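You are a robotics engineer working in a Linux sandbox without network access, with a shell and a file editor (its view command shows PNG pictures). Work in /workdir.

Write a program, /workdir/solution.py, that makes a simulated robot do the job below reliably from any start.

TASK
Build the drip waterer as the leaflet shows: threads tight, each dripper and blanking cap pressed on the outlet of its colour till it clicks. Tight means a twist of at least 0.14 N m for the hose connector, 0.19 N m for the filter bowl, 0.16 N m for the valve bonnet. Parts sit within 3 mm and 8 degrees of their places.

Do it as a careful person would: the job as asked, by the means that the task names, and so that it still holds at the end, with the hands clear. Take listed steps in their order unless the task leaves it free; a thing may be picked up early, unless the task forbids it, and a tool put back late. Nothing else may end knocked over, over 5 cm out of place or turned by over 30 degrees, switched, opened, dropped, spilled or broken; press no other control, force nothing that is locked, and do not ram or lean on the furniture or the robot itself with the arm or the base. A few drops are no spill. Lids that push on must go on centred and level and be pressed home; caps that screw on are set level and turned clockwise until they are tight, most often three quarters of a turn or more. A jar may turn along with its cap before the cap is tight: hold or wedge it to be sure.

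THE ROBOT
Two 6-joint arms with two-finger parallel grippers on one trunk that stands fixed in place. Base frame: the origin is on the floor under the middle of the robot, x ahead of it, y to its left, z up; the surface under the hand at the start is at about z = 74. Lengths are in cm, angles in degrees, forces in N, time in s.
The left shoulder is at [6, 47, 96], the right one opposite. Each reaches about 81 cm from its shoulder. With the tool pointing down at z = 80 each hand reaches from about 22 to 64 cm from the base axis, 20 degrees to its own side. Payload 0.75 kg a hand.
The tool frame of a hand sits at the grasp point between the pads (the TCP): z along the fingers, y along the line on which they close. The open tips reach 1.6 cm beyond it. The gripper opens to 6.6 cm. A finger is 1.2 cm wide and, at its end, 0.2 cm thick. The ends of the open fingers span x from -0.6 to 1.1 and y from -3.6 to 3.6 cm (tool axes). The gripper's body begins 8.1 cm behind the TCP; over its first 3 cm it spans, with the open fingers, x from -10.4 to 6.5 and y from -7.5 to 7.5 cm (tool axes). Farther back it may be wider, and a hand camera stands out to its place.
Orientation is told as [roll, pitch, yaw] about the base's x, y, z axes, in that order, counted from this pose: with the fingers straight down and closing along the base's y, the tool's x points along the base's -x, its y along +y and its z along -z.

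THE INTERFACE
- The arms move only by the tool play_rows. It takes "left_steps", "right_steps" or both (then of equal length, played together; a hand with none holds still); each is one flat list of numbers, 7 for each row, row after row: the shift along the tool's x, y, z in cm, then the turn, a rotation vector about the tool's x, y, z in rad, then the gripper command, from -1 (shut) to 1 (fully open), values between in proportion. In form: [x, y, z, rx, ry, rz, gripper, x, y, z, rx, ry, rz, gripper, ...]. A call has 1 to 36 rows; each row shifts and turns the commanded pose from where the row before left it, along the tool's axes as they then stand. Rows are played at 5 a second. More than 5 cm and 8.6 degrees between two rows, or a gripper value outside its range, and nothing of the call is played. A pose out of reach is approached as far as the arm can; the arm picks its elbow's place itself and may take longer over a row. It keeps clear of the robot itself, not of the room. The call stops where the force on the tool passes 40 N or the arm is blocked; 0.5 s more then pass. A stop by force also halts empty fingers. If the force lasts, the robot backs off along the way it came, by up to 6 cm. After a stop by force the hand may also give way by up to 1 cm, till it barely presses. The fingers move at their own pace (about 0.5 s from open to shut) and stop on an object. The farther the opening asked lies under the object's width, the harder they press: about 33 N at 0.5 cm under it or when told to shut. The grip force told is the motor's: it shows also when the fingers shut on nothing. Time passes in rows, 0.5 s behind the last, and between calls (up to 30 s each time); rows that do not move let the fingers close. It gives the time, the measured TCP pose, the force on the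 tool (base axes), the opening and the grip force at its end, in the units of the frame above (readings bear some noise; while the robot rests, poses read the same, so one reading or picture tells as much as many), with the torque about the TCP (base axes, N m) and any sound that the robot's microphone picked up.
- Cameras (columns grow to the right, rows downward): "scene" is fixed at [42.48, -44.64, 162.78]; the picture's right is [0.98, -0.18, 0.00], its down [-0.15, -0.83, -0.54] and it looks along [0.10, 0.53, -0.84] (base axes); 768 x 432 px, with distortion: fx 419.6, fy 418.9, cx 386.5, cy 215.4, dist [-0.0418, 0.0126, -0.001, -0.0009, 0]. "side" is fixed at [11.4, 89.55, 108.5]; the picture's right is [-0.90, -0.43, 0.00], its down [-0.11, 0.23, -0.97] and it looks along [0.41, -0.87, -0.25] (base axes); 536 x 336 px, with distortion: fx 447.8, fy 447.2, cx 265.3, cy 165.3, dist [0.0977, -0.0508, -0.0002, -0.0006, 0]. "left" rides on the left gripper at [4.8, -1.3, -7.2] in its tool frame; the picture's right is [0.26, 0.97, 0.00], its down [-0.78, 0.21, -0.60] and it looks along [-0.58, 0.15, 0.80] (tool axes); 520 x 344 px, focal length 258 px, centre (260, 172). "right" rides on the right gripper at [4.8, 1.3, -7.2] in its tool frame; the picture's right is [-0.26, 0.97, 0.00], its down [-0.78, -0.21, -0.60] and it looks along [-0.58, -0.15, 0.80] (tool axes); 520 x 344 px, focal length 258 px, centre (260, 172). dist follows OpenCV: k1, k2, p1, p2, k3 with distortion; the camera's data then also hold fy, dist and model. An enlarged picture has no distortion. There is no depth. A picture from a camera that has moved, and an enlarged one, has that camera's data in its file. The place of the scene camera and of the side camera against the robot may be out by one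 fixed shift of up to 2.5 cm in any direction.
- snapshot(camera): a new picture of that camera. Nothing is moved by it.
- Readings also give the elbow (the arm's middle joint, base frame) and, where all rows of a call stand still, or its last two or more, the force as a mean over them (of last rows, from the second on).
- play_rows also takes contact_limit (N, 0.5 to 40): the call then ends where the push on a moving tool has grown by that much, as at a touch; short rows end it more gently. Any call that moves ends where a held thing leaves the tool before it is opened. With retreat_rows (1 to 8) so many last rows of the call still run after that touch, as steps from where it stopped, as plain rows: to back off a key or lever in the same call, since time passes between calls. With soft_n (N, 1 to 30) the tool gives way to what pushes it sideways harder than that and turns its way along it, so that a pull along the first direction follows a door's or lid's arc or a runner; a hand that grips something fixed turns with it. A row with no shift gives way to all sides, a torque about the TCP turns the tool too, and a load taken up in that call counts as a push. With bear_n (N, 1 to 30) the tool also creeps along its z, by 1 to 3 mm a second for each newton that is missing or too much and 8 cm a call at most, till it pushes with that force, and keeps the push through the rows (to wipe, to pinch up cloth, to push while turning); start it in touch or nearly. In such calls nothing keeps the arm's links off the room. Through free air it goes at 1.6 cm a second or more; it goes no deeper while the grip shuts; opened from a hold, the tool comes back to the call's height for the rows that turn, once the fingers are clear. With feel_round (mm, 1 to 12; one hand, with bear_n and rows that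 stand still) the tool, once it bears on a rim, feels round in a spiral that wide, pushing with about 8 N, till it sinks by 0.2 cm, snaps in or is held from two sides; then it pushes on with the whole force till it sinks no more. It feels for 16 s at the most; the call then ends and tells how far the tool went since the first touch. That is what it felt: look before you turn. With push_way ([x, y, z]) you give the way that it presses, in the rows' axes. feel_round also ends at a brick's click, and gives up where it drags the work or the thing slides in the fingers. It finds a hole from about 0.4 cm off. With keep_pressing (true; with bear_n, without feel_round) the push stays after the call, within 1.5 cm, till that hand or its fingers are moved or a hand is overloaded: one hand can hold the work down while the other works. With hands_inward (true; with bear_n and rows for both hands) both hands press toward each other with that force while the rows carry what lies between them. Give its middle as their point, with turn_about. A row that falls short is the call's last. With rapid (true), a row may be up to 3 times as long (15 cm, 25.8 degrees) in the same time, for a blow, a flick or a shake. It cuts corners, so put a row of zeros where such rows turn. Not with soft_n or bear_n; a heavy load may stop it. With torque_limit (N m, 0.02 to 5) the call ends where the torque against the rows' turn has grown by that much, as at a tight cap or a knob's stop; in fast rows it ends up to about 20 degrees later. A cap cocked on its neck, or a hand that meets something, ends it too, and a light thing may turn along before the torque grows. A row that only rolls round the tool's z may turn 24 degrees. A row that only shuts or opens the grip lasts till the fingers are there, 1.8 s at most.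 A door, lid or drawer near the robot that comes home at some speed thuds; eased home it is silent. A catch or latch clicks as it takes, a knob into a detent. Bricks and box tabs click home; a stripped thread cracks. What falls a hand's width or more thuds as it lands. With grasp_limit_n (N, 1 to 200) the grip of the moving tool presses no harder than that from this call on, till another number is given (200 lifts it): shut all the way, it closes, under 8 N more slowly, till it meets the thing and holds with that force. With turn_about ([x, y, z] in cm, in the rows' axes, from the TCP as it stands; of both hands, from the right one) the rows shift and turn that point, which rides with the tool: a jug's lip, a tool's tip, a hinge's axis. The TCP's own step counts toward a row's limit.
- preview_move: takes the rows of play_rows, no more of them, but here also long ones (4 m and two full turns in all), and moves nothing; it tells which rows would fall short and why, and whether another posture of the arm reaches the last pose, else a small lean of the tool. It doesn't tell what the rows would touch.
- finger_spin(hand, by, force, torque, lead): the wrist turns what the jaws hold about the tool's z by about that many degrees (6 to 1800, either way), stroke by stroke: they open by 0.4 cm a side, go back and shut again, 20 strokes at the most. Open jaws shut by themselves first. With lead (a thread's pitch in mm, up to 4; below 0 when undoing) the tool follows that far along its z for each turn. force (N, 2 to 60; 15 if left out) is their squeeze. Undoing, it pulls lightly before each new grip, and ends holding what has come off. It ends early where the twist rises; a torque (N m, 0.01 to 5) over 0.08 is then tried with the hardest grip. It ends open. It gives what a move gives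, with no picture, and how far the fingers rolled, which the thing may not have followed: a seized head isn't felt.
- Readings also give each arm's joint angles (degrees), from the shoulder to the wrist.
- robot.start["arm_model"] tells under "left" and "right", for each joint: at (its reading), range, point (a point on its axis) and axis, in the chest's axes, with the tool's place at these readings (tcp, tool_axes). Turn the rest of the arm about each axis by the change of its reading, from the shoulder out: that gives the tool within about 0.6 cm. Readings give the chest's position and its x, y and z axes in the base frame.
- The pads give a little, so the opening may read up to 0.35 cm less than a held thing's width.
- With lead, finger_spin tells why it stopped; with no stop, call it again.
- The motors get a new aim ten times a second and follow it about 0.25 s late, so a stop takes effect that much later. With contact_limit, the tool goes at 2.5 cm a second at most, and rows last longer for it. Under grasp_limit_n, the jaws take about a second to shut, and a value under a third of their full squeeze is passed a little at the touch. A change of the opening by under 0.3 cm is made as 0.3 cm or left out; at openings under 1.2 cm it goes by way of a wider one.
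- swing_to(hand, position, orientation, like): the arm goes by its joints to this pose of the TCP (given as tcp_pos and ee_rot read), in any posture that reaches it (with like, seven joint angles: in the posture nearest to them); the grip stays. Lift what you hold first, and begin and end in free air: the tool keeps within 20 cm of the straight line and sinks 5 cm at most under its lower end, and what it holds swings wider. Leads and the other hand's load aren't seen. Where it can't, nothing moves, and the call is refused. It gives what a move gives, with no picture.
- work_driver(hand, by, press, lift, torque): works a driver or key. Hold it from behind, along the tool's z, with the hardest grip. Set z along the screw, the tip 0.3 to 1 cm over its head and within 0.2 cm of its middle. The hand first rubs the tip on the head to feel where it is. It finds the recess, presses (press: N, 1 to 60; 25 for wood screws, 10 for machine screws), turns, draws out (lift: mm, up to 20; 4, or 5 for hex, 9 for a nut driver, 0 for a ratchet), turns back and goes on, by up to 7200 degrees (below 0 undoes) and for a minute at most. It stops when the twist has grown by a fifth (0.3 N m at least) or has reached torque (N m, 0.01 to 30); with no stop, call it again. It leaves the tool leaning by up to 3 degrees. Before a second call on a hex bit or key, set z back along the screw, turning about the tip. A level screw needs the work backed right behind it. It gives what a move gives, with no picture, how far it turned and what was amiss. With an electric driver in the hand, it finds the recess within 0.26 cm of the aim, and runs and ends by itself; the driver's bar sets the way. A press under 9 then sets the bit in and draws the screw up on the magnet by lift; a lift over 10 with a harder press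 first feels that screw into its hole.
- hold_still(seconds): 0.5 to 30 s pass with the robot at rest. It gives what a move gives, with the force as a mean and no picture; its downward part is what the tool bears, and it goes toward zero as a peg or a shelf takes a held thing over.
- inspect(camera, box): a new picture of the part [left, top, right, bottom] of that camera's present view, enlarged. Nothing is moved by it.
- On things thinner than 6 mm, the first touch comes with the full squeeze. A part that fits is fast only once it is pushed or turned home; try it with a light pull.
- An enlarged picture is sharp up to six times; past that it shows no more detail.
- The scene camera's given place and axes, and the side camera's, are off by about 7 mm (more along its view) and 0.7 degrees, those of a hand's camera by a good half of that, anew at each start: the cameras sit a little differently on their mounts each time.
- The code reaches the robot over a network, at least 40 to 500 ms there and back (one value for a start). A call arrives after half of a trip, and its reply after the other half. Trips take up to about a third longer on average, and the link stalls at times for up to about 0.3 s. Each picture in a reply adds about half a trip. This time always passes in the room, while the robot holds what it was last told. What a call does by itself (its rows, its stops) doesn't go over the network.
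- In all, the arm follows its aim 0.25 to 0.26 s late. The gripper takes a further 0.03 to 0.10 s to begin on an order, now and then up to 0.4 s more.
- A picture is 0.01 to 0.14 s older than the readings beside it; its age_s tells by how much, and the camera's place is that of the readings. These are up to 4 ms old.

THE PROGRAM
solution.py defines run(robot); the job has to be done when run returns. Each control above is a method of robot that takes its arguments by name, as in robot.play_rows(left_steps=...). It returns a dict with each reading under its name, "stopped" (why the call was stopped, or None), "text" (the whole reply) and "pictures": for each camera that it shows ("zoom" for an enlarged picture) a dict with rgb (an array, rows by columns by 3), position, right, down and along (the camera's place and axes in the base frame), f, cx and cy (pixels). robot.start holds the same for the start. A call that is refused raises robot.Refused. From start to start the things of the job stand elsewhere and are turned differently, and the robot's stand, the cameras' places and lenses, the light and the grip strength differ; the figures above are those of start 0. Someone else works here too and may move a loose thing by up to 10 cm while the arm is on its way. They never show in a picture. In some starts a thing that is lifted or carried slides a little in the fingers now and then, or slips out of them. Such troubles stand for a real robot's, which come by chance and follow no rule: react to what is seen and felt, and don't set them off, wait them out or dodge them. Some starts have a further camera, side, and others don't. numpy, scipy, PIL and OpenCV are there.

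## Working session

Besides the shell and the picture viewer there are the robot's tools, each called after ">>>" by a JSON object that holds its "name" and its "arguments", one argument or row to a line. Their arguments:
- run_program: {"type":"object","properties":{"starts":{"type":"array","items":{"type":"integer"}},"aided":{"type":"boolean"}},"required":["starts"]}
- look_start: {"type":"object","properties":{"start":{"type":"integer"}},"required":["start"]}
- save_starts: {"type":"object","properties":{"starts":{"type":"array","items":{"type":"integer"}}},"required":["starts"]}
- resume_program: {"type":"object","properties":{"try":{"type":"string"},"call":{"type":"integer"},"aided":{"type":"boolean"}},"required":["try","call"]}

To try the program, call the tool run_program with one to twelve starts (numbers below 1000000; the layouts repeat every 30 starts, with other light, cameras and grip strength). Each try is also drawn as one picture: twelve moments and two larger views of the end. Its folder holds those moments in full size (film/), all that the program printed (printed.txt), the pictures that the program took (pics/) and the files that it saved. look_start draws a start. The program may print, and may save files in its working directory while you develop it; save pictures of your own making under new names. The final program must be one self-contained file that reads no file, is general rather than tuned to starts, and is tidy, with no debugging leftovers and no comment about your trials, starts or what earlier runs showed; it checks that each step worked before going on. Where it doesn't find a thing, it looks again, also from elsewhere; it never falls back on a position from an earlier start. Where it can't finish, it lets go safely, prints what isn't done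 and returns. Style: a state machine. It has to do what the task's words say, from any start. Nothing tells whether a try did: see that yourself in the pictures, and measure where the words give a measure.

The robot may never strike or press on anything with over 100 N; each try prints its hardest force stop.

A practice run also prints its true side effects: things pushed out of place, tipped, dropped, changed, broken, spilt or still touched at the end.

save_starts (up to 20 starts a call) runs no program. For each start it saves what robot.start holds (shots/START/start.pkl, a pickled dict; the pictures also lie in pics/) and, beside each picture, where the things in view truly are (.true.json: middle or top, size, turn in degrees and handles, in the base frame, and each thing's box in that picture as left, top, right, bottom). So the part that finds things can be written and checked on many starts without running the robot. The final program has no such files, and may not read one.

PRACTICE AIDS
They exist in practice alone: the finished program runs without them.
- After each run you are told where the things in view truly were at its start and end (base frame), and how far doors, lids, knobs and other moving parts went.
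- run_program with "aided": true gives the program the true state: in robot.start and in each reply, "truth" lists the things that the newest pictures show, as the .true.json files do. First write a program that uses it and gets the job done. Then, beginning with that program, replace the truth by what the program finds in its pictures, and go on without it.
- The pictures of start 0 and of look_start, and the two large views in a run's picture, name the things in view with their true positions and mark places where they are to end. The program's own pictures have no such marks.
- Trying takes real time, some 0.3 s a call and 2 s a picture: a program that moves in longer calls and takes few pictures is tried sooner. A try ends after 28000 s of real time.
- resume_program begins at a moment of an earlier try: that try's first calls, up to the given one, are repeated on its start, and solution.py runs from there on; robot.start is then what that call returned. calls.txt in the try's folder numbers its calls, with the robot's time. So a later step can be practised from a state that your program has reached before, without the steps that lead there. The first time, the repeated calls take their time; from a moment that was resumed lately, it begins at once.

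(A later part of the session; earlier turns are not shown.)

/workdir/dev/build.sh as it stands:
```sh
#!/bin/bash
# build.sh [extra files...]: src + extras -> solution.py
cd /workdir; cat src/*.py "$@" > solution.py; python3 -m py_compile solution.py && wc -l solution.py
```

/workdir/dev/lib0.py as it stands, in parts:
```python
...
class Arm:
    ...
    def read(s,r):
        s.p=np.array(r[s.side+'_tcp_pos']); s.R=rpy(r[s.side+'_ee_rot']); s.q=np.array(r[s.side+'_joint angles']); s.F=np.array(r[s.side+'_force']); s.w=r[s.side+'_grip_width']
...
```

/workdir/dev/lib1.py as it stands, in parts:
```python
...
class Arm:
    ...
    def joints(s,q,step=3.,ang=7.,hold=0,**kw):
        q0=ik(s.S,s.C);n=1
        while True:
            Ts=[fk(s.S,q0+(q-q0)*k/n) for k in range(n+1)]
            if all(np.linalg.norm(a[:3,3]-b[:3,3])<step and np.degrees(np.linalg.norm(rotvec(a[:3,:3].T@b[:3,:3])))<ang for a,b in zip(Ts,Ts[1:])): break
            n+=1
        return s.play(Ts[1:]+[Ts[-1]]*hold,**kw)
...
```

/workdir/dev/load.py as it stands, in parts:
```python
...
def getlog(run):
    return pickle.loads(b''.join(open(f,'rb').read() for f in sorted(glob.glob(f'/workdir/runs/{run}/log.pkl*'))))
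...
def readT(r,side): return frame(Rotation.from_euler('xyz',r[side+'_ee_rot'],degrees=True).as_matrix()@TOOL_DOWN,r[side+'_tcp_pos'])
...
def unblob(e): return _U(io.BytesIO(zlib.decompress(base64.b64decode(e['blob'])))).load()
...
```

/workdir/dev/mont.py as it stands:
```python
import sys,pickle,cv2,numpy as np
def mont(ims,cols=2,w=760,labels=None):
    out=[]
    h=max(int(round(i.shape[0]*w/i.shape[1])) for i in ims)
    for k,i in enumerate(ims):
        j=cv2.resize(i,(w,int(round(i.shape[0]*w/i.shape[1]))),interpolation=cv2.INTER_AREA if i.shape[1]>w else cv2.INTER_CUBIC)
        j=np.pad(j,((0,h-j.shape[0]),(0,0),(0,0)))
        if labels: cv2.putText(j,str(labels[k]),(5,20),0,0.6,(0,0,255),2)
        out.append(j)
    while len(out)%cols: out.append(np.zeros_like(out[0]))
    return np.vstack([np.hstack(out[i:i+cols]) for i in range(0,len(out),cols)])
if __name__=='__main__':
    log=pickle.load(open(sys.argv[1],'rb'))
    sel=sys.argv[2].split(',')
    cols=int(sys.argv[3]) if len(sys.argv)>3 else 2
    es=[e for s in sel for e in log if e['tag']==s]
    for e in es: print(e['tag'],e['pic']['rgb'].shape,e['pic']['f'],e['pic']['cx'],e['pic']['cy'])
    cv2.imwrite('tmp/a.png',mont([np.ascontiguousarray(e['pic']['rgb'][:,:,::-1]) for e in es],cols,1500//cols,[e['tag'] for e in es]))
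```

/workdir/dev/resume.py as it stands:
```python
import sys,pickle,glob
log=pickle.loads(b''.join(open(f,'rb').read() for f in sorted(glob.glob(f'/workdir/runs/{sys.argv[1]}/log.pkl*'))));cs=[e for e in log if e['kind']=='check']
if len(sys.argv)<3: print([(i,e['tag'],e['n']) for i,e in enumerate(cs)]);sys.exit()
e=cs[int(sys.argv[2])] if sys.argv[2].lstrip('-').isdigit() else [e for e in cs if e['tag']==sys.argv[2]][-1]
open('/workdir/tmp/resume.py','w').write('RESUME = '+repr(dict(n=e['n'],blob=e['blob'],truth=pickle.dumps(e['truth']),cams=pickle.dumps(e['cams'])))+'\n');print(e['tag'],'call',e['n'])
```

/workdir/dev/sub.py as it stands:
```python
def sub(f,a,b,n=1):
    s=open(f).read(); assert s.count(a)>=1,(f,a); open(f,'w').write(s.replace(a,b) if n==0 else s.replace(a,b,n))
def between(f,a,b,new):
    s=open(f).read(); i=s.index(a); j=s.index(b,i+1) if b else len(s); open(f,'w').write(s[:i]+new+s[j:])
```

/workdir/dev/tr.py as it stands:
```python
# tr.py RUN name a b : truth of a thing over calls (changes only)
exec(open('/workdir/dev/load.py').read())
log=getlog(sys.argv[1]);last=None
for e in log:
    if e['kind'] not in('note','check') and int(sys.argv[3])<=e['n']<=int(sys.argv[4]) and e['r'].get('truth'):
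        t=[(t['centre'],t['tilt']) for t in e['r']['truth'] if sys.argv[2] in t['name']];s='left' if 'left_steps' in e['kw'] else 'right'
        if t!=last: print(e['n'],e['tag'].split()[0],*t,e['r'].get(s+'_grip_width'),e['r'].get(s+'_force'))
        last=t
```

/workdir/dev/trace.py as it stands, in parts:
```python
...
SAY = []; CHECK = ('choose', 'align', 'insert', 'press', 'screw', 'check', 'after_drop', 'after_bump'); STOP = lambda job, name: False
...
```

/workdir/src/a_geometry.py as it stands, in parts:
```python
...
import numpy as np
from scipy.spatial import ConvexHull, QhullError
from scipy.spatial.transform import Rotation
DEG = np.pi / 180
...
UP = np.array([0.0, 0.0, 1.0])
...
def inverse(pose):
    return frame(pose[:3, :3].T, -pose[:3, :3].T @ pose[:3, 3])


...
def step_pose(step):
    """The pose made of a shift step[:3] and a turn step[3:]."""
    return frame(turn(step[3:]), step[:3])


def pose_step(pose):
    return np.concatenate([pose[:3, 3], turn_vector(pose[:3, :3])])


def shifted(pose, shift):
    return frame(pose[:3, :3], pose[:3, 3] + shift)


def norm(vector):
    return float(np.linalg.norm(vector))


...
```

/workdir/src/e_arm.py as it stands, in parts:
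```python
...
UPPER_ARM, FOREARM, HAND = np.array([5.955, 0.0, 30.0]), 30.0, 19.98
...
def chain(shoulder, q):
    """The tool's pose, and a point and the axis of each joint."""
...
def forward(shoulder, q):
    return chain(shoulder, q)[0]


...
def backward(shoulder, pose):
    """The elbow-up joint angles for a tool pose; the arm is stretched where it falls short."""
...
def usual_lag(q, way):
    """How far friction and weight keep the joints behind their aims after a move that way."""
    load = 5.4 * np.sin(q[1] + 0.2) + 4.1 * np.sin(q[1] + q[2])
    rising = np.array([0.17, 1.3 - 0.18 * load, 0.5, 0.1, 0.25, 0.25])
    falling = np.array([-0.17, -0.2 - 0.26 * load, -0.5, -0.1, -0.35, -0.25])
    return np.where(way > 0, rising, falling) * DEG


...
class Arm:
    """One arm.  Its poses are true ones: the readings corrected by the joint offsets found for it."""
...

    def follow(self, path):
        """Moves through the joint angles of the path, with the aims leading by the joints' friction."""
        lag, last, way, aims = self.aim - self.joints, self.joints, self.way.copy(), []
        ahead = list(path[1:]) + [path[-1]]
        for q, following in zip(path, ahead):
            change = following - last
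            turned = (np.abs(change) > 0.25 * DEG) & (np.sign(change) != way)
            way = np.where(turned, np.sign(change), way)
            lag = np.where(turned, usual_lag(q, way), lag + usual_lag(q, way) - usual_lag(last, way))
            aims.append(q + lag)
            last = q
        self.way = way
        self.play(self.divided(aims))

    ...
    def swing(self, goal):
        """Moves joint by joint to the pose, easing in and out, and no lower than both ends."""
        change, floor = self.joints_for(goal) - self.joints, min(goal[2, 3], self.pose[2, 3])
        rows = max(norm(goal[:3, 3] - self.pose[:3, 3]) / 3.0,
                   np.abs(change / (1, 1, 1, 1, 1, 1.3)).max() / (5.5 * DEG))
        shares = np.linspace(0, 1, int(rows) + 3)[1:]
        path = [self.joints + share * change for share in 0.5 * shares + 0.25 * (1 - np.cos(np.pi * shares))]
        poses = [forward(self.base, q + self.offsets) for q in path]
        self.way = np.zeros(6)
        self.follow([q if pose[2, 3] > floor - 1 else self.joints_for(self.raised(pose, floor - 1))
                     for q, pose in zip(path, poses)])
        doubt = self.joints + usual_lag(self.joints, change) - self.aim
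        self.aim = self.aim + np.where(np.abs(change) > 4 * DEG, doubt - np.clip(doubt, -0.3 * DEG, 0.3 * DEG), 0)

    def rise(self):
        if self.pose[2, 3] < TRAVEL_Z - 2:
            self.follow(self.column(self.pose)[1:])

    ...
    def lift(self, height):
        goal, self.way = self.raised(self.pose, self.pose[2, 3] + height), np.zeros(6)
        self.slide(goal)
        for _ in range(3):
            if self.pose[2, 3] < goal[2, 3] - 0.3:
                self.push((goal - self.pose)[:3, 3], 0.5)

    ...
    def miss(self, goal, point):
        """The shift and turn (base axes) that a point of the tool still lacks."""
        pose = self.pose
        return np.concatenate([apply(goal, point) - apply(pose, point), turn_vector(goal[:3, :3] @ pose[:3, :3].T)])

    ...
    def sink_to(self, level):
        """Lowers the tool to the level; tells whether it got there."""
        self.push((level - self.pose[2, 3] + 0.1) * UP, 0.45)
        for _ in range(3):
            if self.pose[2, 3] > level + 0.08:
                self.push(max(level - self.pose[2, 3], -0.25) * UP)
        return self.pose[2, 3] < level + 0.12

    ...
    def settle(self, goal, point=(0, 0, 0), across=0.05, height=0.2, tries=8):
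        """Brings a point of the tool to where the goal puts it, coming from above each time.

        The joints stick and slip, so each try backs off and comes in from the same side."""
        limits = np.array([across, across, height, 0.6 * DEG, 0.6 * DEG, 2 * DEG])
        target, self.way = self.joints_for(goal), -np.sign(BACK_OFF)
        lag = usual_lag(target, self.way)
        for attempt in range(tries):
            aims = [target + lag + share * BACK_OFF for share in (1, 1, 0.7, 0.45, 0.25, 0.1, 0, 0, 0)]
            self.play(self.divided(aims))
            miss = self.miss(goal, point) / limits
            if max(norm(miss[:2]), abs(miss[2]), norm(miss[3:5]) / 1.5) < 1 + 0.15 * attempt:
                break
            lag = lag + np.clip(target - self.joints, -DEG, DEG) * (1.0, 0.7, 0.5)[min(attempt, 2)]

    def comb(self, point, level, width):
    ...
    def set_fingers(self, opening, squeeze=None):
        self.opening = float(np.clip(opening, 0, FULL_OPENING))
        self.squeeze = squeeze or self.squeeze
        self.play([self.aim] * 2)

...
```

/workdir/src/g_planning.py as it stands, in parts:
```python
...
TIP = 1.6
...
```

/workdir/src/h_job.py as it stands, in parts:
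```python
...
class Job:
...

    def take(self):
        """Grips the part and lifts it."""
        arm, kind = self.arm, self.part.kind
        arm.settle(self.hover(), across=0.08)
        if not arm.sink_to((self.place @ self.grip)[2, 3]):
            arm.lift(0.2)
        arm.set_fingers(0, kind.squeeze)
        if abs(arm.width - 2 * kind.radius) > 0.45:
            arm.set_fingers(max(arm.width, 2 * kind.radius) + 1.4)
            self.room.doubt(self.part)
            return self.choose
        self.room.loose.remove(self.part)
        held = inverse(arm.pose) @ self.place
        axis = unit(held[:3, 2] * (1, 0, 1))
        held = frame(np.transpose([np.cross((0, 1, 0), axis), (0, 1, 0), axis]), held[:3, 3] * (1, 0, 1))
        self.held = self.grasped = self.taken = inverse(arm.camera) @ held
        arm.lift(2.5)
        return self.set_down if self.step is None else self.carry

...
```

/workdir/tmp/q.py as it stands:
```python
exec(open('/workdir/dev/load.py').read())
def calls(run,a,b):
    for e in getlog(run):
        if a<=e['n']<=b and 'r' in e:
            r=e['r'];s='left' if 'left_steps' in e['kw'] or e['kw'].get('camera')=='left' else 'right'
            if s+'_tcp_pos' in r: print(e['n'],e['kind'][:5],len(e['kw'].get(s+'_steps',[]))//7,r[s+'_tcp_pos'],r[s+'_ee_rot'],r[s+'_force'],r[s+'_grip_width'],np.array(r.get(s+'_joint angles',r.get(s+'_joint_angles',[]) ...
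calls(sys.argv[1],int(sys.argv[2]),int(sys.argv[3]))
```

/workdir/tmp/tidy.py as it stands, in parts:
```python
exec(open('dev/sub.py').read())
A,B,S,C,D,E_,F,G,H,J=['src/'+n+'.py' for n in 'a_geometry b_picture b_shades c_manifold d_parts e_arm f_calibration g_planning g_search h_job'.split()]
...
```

```bash
cd /workdir; awk '$2>=805 && $2<=870' runs/041_start261/trace.txt | cut -c1-220; python3 tmp/q.py 041_start261 820 834 | cut -c1-150; python3 dev/tr.py 041_start261 "dripper" 815 836 | cut -c1-200 | head -8; grep -B3 -A1 "Obstructed\|!!" runs/042_start283/trace.txt | head; grep -i "stop" runs/042_start283/calls.txt | grep -v torque | cut -c1-200 | head -3
```

```text
1342 810 press > check  set4:0.06 F11/4 F15/7 F20/7 F25/9*
1343 812 check > tick_off  m148/165 s0.72 seen [-0.05  0.05 -0.12]
1343 812 choose > approach yellow dripper -> seat tilt 8 az -9 at [ 57.12 -16.25]
1357 822 approach > take  / s0.75
1383 833 take > carry w 2.19 held-plan [-1.21  0.    0.01] set8:1.16
1389 836 carry > align 
820 play_ 9 [59.58, -15.07, 80.42] [1.4, -11.2, 17.7] [4.2, 2.4, 2.8] 3.88 [31. 60.  0. 40. -1. 68. 14.] 
821 play_ 1 [59.58, -15.06, 80.37] [1.4, -11.2, 17.7] [3.9, 1.7, 4.0] 3.88 [31. 60.  0. 40. -1. 68. 14.] 
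823 play_ 9 [59.09, -15.22, 79.7] [1.3, -10.4, 17.8] [-13.3, -8.2, 2.0] 3.88 [31. 60.  0. 42. -1. 67. 14.] 
824 play_ 9 [59.17, -15.25, 80.65] [1.4, -11.4, 17.4] [3.2, 2.5, 3.4] 3.88 [31. 58.  0. 44. -2. 66. 14.] 
825 play_ 9 [58.86, -15.33, 80.81] [1.7, -10.6, 17.5] [-4.5, -1.8, 3.0] 3.88 [31. 58.  0. 44. -1. 67. 14.] 
826 play_ 9 [58.65, -15.53, 80.88] [1.3, -10.6, 17.4] [-10.3, -5.0, 1.8] 3.88 [31. 57.  0. 46. -1. 66. 14.] 
827 play_ 9 [58.57, -15.33, 81.2] [1.4, -10.6, 17.6] [3.9, 1.9, 3.1] 3.88 [31. 57.  0. 45. -1. 67. 14.] 
828 play_ 9 [58.46, -15.58, 81.07] [1.2, -10.3, 17.7] [-2.0, -0.2, 2.7] 3.88 [31. 57.  0. 46. -1. 67. 14.] 
829 play_ 9 [58.33, -15.74, 80.94] [1.2, -10.0, 17.7] [-5.2, -3.6, 1.6] 3.88 [31. 57.  0. 47. -1. 67. 14.] 
830 play_ 9 [58.08, -15.74, 80.69] [1.0, -9.6, 17.5] [-8.1, -4.0, 1.3] 3.88 [31. 57.  0. 47. -1. 67. 14.] 
831 play_ 10 [58.09, -15.89, 76.34] [0.9, -9.0, 17.5] [-11.5, -7.2, 2.7] 3.88 [31. 61.  0. 48. -1. 63. 14.] 
832 play_ 2 [58.12, -15.86, 76.34] [1.0, -9.0, 17.5] [-16.0, -9.1, 1.9] 2.19 [31. 61.  0. 47. -1. 63. 14.] 
833 play_ 3 [60.66, -14.32, 80.97] [2.2, -13.7, 17.3] [-12.6, -6.9, -1.7] 2.19 [31. 62.  0. 37. -1. 68. 14.] 
834 play_ 9 [60.79, -14.18, 96.88] [4.1, -21.9, 16.6] [20.5, 10.4, 2.9] 2.18 [31. 49.  0. 32. -2. 76. 14.] 
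815 approach ([48.6, 3.8, 81.4], 0) ([57.2, -16.1, 75.5], 0) ([43.7, -1.1, 81.4], 0) ([64.4, -23.4, 75.5], 0) 6.56 [7.2, 5.2, 3.3]
832 take ([48.6, 3.8, 81.4], 0) ([57.1, -16.0, 75.6], 0) ([43.7, -1.1, 81.4], 0) ([64.4, -23.4, 75.5], 0) 2.19 [-16.0, -9.1, 1.9]
833 take ([48.6, 3.8, 81.4], 0) ([59.7, -14.5, 80.1], 5) ([43.7, -1.1, 81.4], 0) ([64.4, -23.4, 75.5], 0) 2.19 [-12.6, -6.9, -1.7]
834 carry ([48.6, 3.8, 81.4], 0) ([60.0, -14.3, 95.9], 13) ([43.7, -1.1, 81.4], 0) ([64.4, -23.4, 75.5], 0) 2.18 [20.5, 10.4, 2.9]
835 carry ([48.6, 3.8, 81.4], 0) ([50.1, -4.9, 93.0], 4) ([43.7, -1.1, 81.4], 0) ([64.4, -23.4, 75.5], 0) 2.18 [-14.6, -14.0, -4.7]
836 carry ([48.6, 3.8, 81.4], 0) ([50.1, -4.5, 84.8], 3) ([43.7, -1.1, 81.4], 0) ([64.4, -23.4, 75.5], 0) 2.18 [4.1, 1.9, 4.1]
```

```bash
cd /workdir; cat > tmp/aims.py <<'E'
exec(open('/workdir/dev/load.py').read())
run,a,b=sys.argv[1],int(sys.argv[2]),int(sys.argv[3]);log=getlog(run)
c=[e for e in log if e['kind']=='check' and e['n']<a][-1];job,_=unblob(c);aim={x.side:forward(x.shoulder,x.aim) for x in job.arms};sh={x.side:x.shoulder for x in job.arms}
for e in log:
    if e['kind']=='play_rows' and c['n']<e['n']<=b:
        s='left' if 'left_steps' in e['kw'] else 'right'
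        for r in np.reshape(e['kw'][s+'_steps'],(-1,7)): aim[s]=aim[s]@step_pose(r[:6])
        q=backward(sh[s],readT(e['r'],s));qa=backward(sh[s],aim[s])
        if e['n']>=a: print(e['n'],'t%.1f'%e['r']['time_s'],q/DEG,'lag',(qa-q)/DEG,e['r'][s+'_force'],[l[:100] for l in e['r']['text'].split('\n') if not l.startswith(('left_','right_','chest','time','left joints','right joints'))])
E
python3 tmp/aims.py 041_start261 813 838 | cut -c1-220
```

```text
813 t1346.1 [50.22 52.06 33.    0.01 88.43  2.5 ] lag [-0.04 -1.38  1.89  0.23 -1.23  0.07] [-13.5, -15.8, -3.8] []
814 t1348.5 [31.64 52.8  27.31  0.19 99.68  3.77] lag [-0.21 -2.26  3.94  0.34 -2.34  0.3 ] [4.6, 3.2, 2.9] []
815 t1349.7 [31.5  57.25 25.94  0.36 96.18  3.94] lag [-0.11 -3.26  5.44  0.29 -3.25  0.19] [7.2, 5.2, 3.3] []
816 t1350.6 [31.49 57.28 26.31  0.37 95.89  3.93] lag [-0.1  -3.29  5.08  0.28 -2.96  0.2 ] [-0.9, -0.4, -0.8] []
818 t1352.5 [31.45 54.08 33.75  0.38 96.25  3.98] lag [-0.06 -4.55  4.54  0.27 -2.31  0.14] [18.5, 11.6, 0.7] []
819 t1353.8 [31.38 54.55 23.92 -1.06 91.2  13.44] lag [-0.09 -4.89  7.23 -0.18 -4.77  0.4 ] [-8.8, -5.3, -3.1] []
820 t1356.3 [31.2  60.41 40.41 -1.33 67.97 13.75] lag [ 0.07 -0.92  2.78 -0.13 -2.11  0.69] [4.2, 2.4, 2.8] []
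821 t1357.3 [31.21 60.47 40.39 -1.34 67.93 13.76] lag [ 0.06 -0.98  2.79 -0.12 -2.07  0.68] [3.9, 1.7, 4.0] []
823 t1360.2 [31.29 60.1  42.33 -1.25 67.16 13.75] lag [-0.12 -0.66  1.15 -0.12 -1.25  0.09] [-13.3, -8.2, 2.0] []
824 t1362.7 [31.3  58.44 43.89 -1.49 66.27 14.22] lag [-0.09 -0.18  1.    0.08 -0.96 -0.03] [3.2, 2.5, 3.4] []
825 t1365.2 [31.22 58.06 44.23 -0.92 67.01 13.84] lag [ 0.02 -0.63  1.64 -0.34 -1.49  0.27] [-4.5, -1.8, 3.0] []
826 t1367.7 [31.3  57.19 45.81 -1.38 66.4  14.21] lag [-0.   -0.33  0.74 -0.06 -1.1   0.03] [-10.3, -5.0, 1.8] []
827 t1370.3 [31.46 57.04 45.48 -1.27 66.86 14.12] lag [-0.15 -0.6   1.7  -0.13 -1.43  0.06] [3.9, 1.9, 3.1] []
828 t1372.8 [31.34 56.77 46.23 -1.36 66.72 13.96] lag [-0.09 -0.65  1.54 -0.04 -1.38  0.21] [-2.0, -0.2, 2.7] []
829 t1375.3 [31.25 56.55 46.87 -1.27 66.58 13.85] lag [-0.   -0.6   1.44 -0.09 -1.22  0.39] [-5.2, -3.6, 1.6] []
830 t1377.9 [31.43 56.53 47.36 -1.45 66.56 14.31] lag [-0.14 -0.62  1.44  0.09 -1.1   0.05] [-8.1, -4.0, 1.3] []
831 t1380.7 [31.28 60.74 47.52 -1.42 62.78 14.26] lag [ 0.01 -0.45  0.86 -0.01 -1.29  0.25] [-11.5, -7.2, 2.7] []
832 t1382.0 [31.25 60.84 47.32 -1.3  62.86 14.18] lag [ 0.03 -0.55  1.06 -0.12 -1.36  0.33] [-16.0, -9.1, 1.9] []
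833 t1383.4 [31.25 61.87 36.82 -1.23 67.48 14.01] lag [ 0.04 -2.67  3.13 -0.17 -2.31  0.42] [-12.6, -6.9, -1.7] []
834 t1386.0 [31.4  49.35 32.35 -1.53 76.1  14.08] lag [-0.1  -3.9   2.62  0.22 -1.19  0.08] [20.5, 10.4, 2.9] []
835 t1387.9 [43.7  54.39 26.7  -0.49 86.33  2.67] lag [ 0.07 -1.05  1.87  0.1  -1.68 -0.14] [-14.6, -14.0, -4.7] []
836 t1389.6 [43.69 56.05 39.07  0.29 73.14  2.94] lag [-0.11 -0.16  1.24  0.15 -1.35  0.16] [4.1, 1.9, 4.1] []
837 t1390.6 [43.7  56.26 39.2   0.29 73.01  2.95] lag [-0.12 -0.37  1.1   0.14 -1.21  0.15] [4.1, 3.5, 3.5] []
```

```bash
cd /workdir; cat runs/0{37,41,42}_start*/trace.txt | grep -o "set[0-9]*:[0-9.]*" | sed 's/set//' | awk -F: '{n[$1]++; if($2>0.2) b=b" "$0} END{for(k in n) printf "%s:%d ",k,n[k]; print "\n"b}'; cat > tmp/mm.py <<'E'
exec(open('/workdir/dev/load.py').read())
R=[]
for r in sys.argv[1:]:
  for d in sorted(glob.glob(f'/workdir/runs/{r}_start*')):
    log=getlog(d.split('/')[-1]);prev=None
    for e in log:
        if e['kind']=='check':
            job,name=unblob(e)
            if name=='align' and prev!='align' and prev!='insert':
                a=job.arm;q=a.aim-usual_lag(a.joints,np.array([0,1,1,0,-1,0]));m=pose_step(inverse(forward(a.shoulder,a.joints))@forward(a.shoulder,q))
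                R.append([norm(m[:3]),*m[:3],norm(m[3:])/DEG,a.joints[2]/DEG,int(d[-3:]),e['n']])
            prev=name
R=np.array(R);print(len(R),np.percentile(R[:,0],[50,75,90,95,99]));print(R[np.argsort(-R[:,0])][:10])
E
python3 tmp/mm.py 041 042
```

```text
1:125 2:694 3:419 4:255 5:148 6:30 7:3 8:3 
 2:0.25 5:0.22 1:0.30 1:0.26 7:0.21 5:0.22 1:0.34 1:0.27 5:0.22 8:1.16 5:0.58 5:0.40 5:0.59 5:0.33 5:0.38 5:0.25 5:0.22 1:0.32 5:0.28 5:0.21 6:0.29 1:0.38 1:0.25 1:0.33
281 [0.37 0.52 0.61 0.73 1.17]
[[   2.69   -0.34   -0.46   -2.63    2.63   46.44  281.    473.  ]
 [   1.72    1.59    0.5     0.39    2.94   39.07  261.    836.  ]
 [   1.39   -0.8     0.28   -1.11    1.37   46.3   249.    668.  ]
 [   1.11    0.66   -0.16    0.88    1.47   93.58  276.    525.  ]
 [   0.97   -0.43    0.34   -0.8     1.02   49.88  283.    864.  ]
 [   0.9     0.19    0.84    0.27    0.58   42.18  245.    994.  ]
 [   0.87    0.64    0.43    0.4     1.76   48.05  276.    800.  ]
 [   0.85   -0.11    0.31    0.78    0.57   68.35  249.    269.  ]
 [   0.8     0.44    0.49    0.46    1.05   46.32  252.    816.  ]
 [   0.78    0.17    0.66    0.39    0.53   38.02  247.   1004.  ]]
```

```bash
cd /workdir; awk '$2>=460 && $2<=500' runs/042_start281/trace.txt | cut -c1-220; python3 tmp/aims.py 042_start281 455 478 | cut -c1-120; grep -E "set5:0\.(3|4|5)|set6:0\.2" runs/0{37,41,42}_start*/trace.txt | cut -c6-230
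```

```text
 815 464 approach > take  / s0.85
 828 470 take > carry w 3.54 held-plan [0.08 0.   0.11] set2:0.09
 836 473 carry > align 
 860 486 align > insert foot [-0.02 -0.04  4.5 ] inhand [0.02 0.14 0.07] [ 0.2 -0. ] F [ 3. -1.  3.] s0.86 m68/79 set3:0.06 s0.83 m66/80 set4:0.10 s0.85 m64/74
 878 499 insert > screw  s0.83 m89/102
456 t803.2 [-45.48  42.9   49.4   -1.81  83.71   0.21] lag [-0.4  -2.56 -0.98 -0.48  0.68  0.35] [-0.8, 1.9, -5.5] []
457 t807.5 [ 8.46 27.93 75.55 -3.41 75.24  0.72] lag [-0.36 -2.01 -0.24 -0.01 -0.01  0.03] [13.4, 1.4, 0.9] []
458 t808.8 [ 8.06 28.6  77.07 -2.82 72.43  0.41] lag [-0.53  0.38 -0.51 -0.02  0.18 -0.25] [3.0, 0.3, 2.8] []
459 t809.9 [ 8.04 28.59 77.2  -2.82 72.3   0.39] lag [-0.51  0.39 -0.65 -0.01  0.31 -0.24] [1.3, 0.5, 2.9] []
461 t812.3 [ 8.95 31.67 68.72 -2.98 77.94  0.97] lag [-0.19  0.15 -1.38 -0.05  0.59  0.58] [-12.7, -2.2, -2.6] []
462 t814.6 [ 8.98 39.9  77.59 -3.12 60.46  1.92] lag [-0.35  0.2  -0.32  0.14  0.39 -0.04] [3.4, 1.0, 2.7] []
463 t815.7 [ 8.92 39.92 77.7  -3.01 60.33  1.81] lag [-0.29  0.17 -0.43  0.02  0.53  0.07] [3.1, 0.5, 3.1] []
465 t819.1 [ 8.81 40.09 77.46 -2.74 60.25  0.77] lag [-0.39  0.13 -0.28 -0.3   0.34  0.27] [2.5, 1.5, 3.1] []
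466 t821.8 [ 8.94 40.33 77.48 -2.99 60.53  1.61] lag [-0.52  0.13 -0.43 -0.24  0.61 -0.04] [2.7, 0.6, 3.6] []
467 t823.9 [ 8.8  42.87 77.83 -2.96 57.74  1.58] lag [-0.38  0.03 -0.19 -0.28  0.37 -0.01] [1.7, 0.5, 2.8] []
468 t825.0 [ 8.81 43.07 77.77 -3.07 57.8   1.55] lag [-0.39 -0.03 -0.11 -0.16  0.15  0.02] [1.7, 1.0, 3.0] []
469 t826.7 [ 8.8  43.14 77.83 -3.19 57.76  1.5 ] lag [-0.38 -0.1  -0.18 -0.05  0.19  0.07] [-1.2, 0.7, 4.0] []
470 t828.0 [ 8.84 40.9  76.76 -3.32 60.97  1.55] lag [-0.42 -2.52 -0.65  0.09  0.3   0.01] [-1.8, -0.6, -4.7] []
471 t830.6 [ 8.91 32.13 68.07 -3.29 78.57  1.56] lag [-0.48 -2.22 -1.19  0.09  0.43 -0.11] [-1.6, -0.6, -6.3] []
472 t835.2 [-45.05  47.87  39.85  -2.42  91.11   0.8 ] lag [-0.59 -0.9   0.26 -0.05 -0.26  0.14] [-5.6, 4.5, 0.1] []
473 t836.5 [-45.37  47.26  46.44  -2.32  85.34   1.02] lag [-0.5  -2.77  0.03 -0.34  0.05  0.1 ] [13.4, -14.0, 0.5] []
474 t837.6 [-45.35  47.15  46.67  -2.42  85.12   1.06] lag [-0.52 -2.67 -0.19 -0.24  0.26  0.06] [14.0, -13.6, 0.5] []
476 t841.3 [-45.28  46.66  49.14  -2.03  82.62   0.68] lag [-0.45 -0.24 -0.41 -0.67  0.28 -0.01] [4.4, -2.7, 2.8] []
477 t844.0 [-45.42  46.91  47.93  -2.93  83.59   0.61] lag [-0.43 -0.2  -0.18 -0.72  0.1   0.27] [-1.5, 1.6, 1.6] []
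478 t846.7 [-45.32  47.25  47.59  -3.24  83.72   1.24] lag [-0.52 -0.51  0.12 -0.44 -0.15 -0.17] [-0.1, 1.3, 2.3] []
041_start261/trace.txt:1460 871 align > insert foot [-0.16  0.12  1.91] inhand [-1.21 -0.05  0.03] [ 3.  -0.1] F [-4. -3.  1.] s0.88 m87/97 set5:0.58 s0.88 m82/92 set5:0.40 s0.88 m89/95 set5:0.59 s0.86 m82/94 set5:0.33 s0.86 
042_start283/trace.txt:1716 1044 press > check  set6:0.29 F10/0 F12/4 F17/0*
```

```bash
cd /workdir; cat > tmp/ed.py <<'E'
exec(open('dev/sub.py').read())
A,E_,J='src/a_geometry.py','src/e_arm.py','src/h_job.py'
sub(A,'from scipy.spatial import ConvexHull','from scipy.optimize import lsq_linear\nfrom scipy.spatial import ConvexHull')
between(E_,'        doubt = self.joints + usual_lag','\n    def rise','''        self.correct_aim(np.where(np.abs(change) > 4 * DEG, change, 0), 0.3 * DEG)
''')
sub(E_,'''    def follow(self, path):''','''    def correct_aim(self, way, tolerance):
        """Corrects the record of the aim by the least change of pose that explains where the joints rest.

        The way tells how each joint came there, with 0 where that isn't known.  Gives the correction."""
        bounds = [self.joints + usual_lag(self.joints, np.where(way == 0, side, way)) + side * tolerance - self.aim
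                  for side in (-1, 1)]
        pose, points, axes = chain(self.shoulder, self.joints)
        rates = np.hstack([np.cross(axes, pose[:3, 3] - points), HAND * axes]).T
        correction = lsq_linear(rates, np.zeros(6), bounds, method="bvls").x
        self.aim = self.aim + correction
        return correction

    def follow(self, path):''')
sub(E_,'''            lag = lag + np.clip(target - self.joints, -DEG, DEG) * (1.0, 0.7, 0.5)[min(attempt, 2)]
''','''            short = target - self.joints + (0 if attempt else self.correct_aim(self.way, 0.9 * DEG))
            lag = lag + np.clip(short, -DEG, DEG) * (1.0, 0.7, 0.5)[min(attempt, 2)]
''')
between(J,'    def take(self):','        arm.set_fingers(0, kind.squeeze)','''    def take(self):
        """Lowers the fingers about the part, again where they stray on the way down; grips it and lifts it."""
        arm, kind, goal, hover = self.arm, self.part.kind, self.place @ self.grip, self.hover()
        for attempt in range(3):
            arm.settle(hover, across=0.08)
            if not arm.sink_to(goal[2, 3]):
                arm.lift(0.2)
            astray = arm.miss(goal, (0, 0, TIP / 2))[:3] * (1, 1, 0)
            if attempt == 2 or abs(astray @ np.cross(UP, goal[:3, 1])) < 0.07 + 0.1 * kind.radius + 0.04 * attempt:
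                break
            arm.lift(hover[2, 3] - arm.pose[2, 3])
            hover = shifted(hover, np.clip(0.8 * astray, -0.3, 0.3))
''')
E
python3 tmp/ed.py; cat >> dev/trace.py <<'E'
_ca = Arm.correct_aim
def _cca(self, way, tol):
    before = forward(self.shoulder, self.aim); c = _ca(self, way, tol); d = norm((forward(self.shoulder, self.aim) - before)[:3, 3])
    if d > 0.3: SAY.append('aim%s%.1f' % ('S' if tol > 0.01 else '', d))
    return c
Arm.correct_aim = _cca
E
python3 dev/resume.py 041_start261 | tr ')' '\n' | grep -E " (7[5-9][0-9]|8[0-2][0-9])$" | tr '\n' ' '
```

```text
, (42, 'align green dripper', 765 , (43, 'insert green dripper', 780 , (44, 'press green dripper', 791 , (45, 'check green dripper', 810 , (46, 'choose green dripper', 812 
```

```bash
cd /workdir; python3 dev/resume.py 041_start261 46; dev/build.sh dev/harness.py tmp/resume.py dev/trace.py
```

```text
choose green dripper call 812
2496 solution.py
```

>>> {"name": "resume_program", "arguments": {
  "try": "041_start261",
  "call": 812,
  "aided": true
}}

```text
start 261: the program ran to its end; ended at 1795 s after 267 calls; force stops 0; side effects: none; picture: runs/043_start261/film.png
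truly, at the start (base frame, cm): drip manifold middle [58.1, 10.0, 77.5], turned -96.0 degrees; filter screen middle [57.0, 41.5, 76.6], turned -105.0 degrees; valve piston middle [67.6, 34.1, 75.7], turned -108.0 degrees; valve spring middle [59.5, 30.8, 75.0], turned -109.0 degrees; filter bowl middle [54.4, 49.4, 77.1], turned -71.0 degrees; valve bonnet middle [76.9, 52.4, 76.5], turned -111.0 degrees; hose connector middle [44.2, 32.3, 76.1], turned -77.0 degrees; blue dripper middle [49.6, -18.3, 75.5], turned -83.0 degrees; yellow dripper middle [57.2, -16.1, 75.5], turned -96.0 degrees; green dripper middle [48.3, -24.9, 75.5], turned -111.0 degrees; red dripper middle [64.4, -23.4, 75.5], turned -101.0 degrees; blanking cap middle [61.6, -17.3, 74.9], turned -116.0 degrees; blanking cap middle [57.7, -23.0, 74.9], turned -65.0 degrees
truly, at the end (base frame, cm): drip manifold middle [45.8, 8.6, 77.5], turned -87.0 degrees; filter screen middle [45.3, 16.6, 82.4], turned -140.0 degrees; valve piston middle [45.7, 9.8, 81.5], turned -110.0 degrees; valve spring middle [45.7, 9.8, 83.2], turned -65.0 degrees; filter bowl middle [45.3, 16.6, 82.9], turned -115.0 degrees; valve bonnet middle [45.7, 9.8, 82.4], turned -139.0 degrees; hose connector middle [45.0, 23.4, 82.0], turned -125.0 degrees; blue dripper middle [48.6, 3.8, 81.4], turned -86.0 degrees; yellow dripper middle [49.1, -5.4, 81.4], turned -72.0 degrees; green dripper middle [43.7, -1.1, 81.4], turned -87.0 degrees; red dripper middle [43.9, -5.7, 81.4], turned -56.0 degrees; blanking cap middle [48.9, -0.8, 80.7], turned -65.0 degrees; blanking cap middle [43.4, 3.5, 80.7], turned -32.0 degrees
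left: 0 {'states': 131, 'surveys': 1, 'pulls': 2, 'lost': 1}
```

```bash
cd /workdir; grep -E "approach >|take >|carry >|align >|!!" runs/043_start261/trace.txt | sed 's/ s0\.[0-9]*//g; s/ m[0-9/]*//g' | cut -c1-170
```

```text
1355 821 approach > take  /
1381 834 take > carry w 2.30 held-plan [ 0.31 -0.    0.14] set3:0.06 set3:0.06
1387 837 carry > align 
1402 846 align > insert foot [ 0.18 -0.2   1.76] inhand [ 0.25 -0.03  0.17] [ 1.2 -0.1] F [-4. -2.  3.] set5:0.08
1457 881 approach > take  /
1472 889 take > carry w 2.28 held-plan [0.11 0.   0.25] set3:0.10
1479 892 carry > align 
1503 906 align > insert foot [ 0.09 -0.17  1.67] inhand [ 0.01 -0.02  0.35] [ 0.6 -0.3] F [2. 3. 3.] set4:0.09 set4:0.07
1562 943 approach > take  /
1585 956 take > carry w 1.80 held-plan [-0.1  -0.   -0.04] set2:0.03 set3:0.07
1592 959 carry > align 
1604 967 align > insert foot [ 0.19 -0.14  1.87] inhand [-0.16 -0.03  0.04] [ 0.5 -0.1] F [-8. -9.  1.] set4:0.03
1663 1006 approach > take  /
1678 1015 take > carry w 1.80 held-plan [-0.01  0.    0.32] set3:0.08
1685 1018 carry > align 
1727 1040 align > insert foot [ 0.15 -0.14  1.75] inhand [-0.02 -0.02  0.42] [ 0.6 -0.1] F [ 0. -0.  3.] set5:0.21 set5:0.22 set4:0.00
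```

```bash
cd /workdir; python3 tmp/q.py 043_start261 8 23 | cut -c1-110; python3 tmp/q.py 043_start261 822 834 | cut -c1-110
```

```text
822 play_ 9 [57.18, -16.48, 79.34] [0.7, -7.3, 17.8] [6.1, 4.0, 1.3] 3.88 [31. 56.  0. 50. -1. 66. 14.] 
823 play_ 9 [57.15, -16.32, 79.72] [0.3, -7.3, 17.7] [-0.6, 0.0, 2.8] 3.88 [31. 56.  0. 49. -2. 67. 14.] 
824 play_ 9 [57.22, -16.39, 79.68] [0.6, -7.4, 17.6] [4.2, 3.0, 2.7] 3.88 [31. 56.  0. 50. -1. 67. 14.] 
825 play_ 8 [57.35, -16.34, 76.64] [0.6, -7.5, 17.7] [-0.4, 0.7, 3.1] 3.88 [31. 59.  0. 50. -1. 64. 14.] 
826 play_ 1 [57.37, -16.35, 76.39] [0.6, -7.5, 17.7] [1.8, 0.1, 3.6] 3.88 [31. 60.  0. 50. -1. 64. 14.] 
827 play_ 3 [57.47, -16.33, 79.51] [0.4, -7.5, 17.7] [0.3, 0.6, -4.6] 3.88 [31. 57.  0. 48. -1. 67. 14.] 
828 play_ 9 [57.1, -16.41, 79.63] [0.6, -7.4, 17.8] [-6.4, -3.0, 2.8] 3.88 [31. 56.  0. 50. -1. 66. 14.] 
829 play_ 9 [57.19, -16.41, 79.65] [0.4, -7.6, 17.6] [3.8, 2.1, 3.1] 3.88 [31. 56.  0. 50. -2. 66. 14.] 
830 play_ 9 [56.95, -16.34, 79.34] [0.5, -7.2, 17.9] [-6.5, -3.7, 2.2] 3.88 [31. 56.  0. 50. -1. 66. 14.] 
831 play_ 7 [57.02, -16.39, 76.69] [0.6, -7.4, 18.0] [2.2, 2.3, 3.4] 3.88 [31. 59.  0. 51. -1. 63. 14.] 
832 play_ 1 [56.95, -16.45, 76.31] [0.5, -7.1, 18.0] [-1.2, -0.4, 3.2] 3.88 [31. 59.  0. 51. -1. 63. 14.] 
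833 play_ 2 [56.89, -16.49, 76.2] [0.4, -6.9, 18.1] [-13.9, -7.7, 2.9] 2.3 [31. 59.  0. 51. -1. 63. 14.] 
834 play_ 2 [57.02, -16.42, 78.59] [0.4, -6.9, 17.9] [-2.0, -0.8, -4.3] 2.3 [31. 57.  0. 50. -1. 66. 14.] 
```

```bash
cd /workdir; python3 - <<'E'
exec(open('dev/sub.py').read())
J='src/h_job.py'
sub(J,'< 0.07 + 0.1 * kind.radius + 0.04 * attempt:','< 0.2 * kind.radius + 0.03 * attempt:')
sub(J,'np.clip(0.8 * astray, -0.3, 0.3)','np.clip(0.6 * astray, -0.3, 0.3)')
E
dev/build.sh dev/harness.py dev/trace.py
```

```text
2495 solution.py
```

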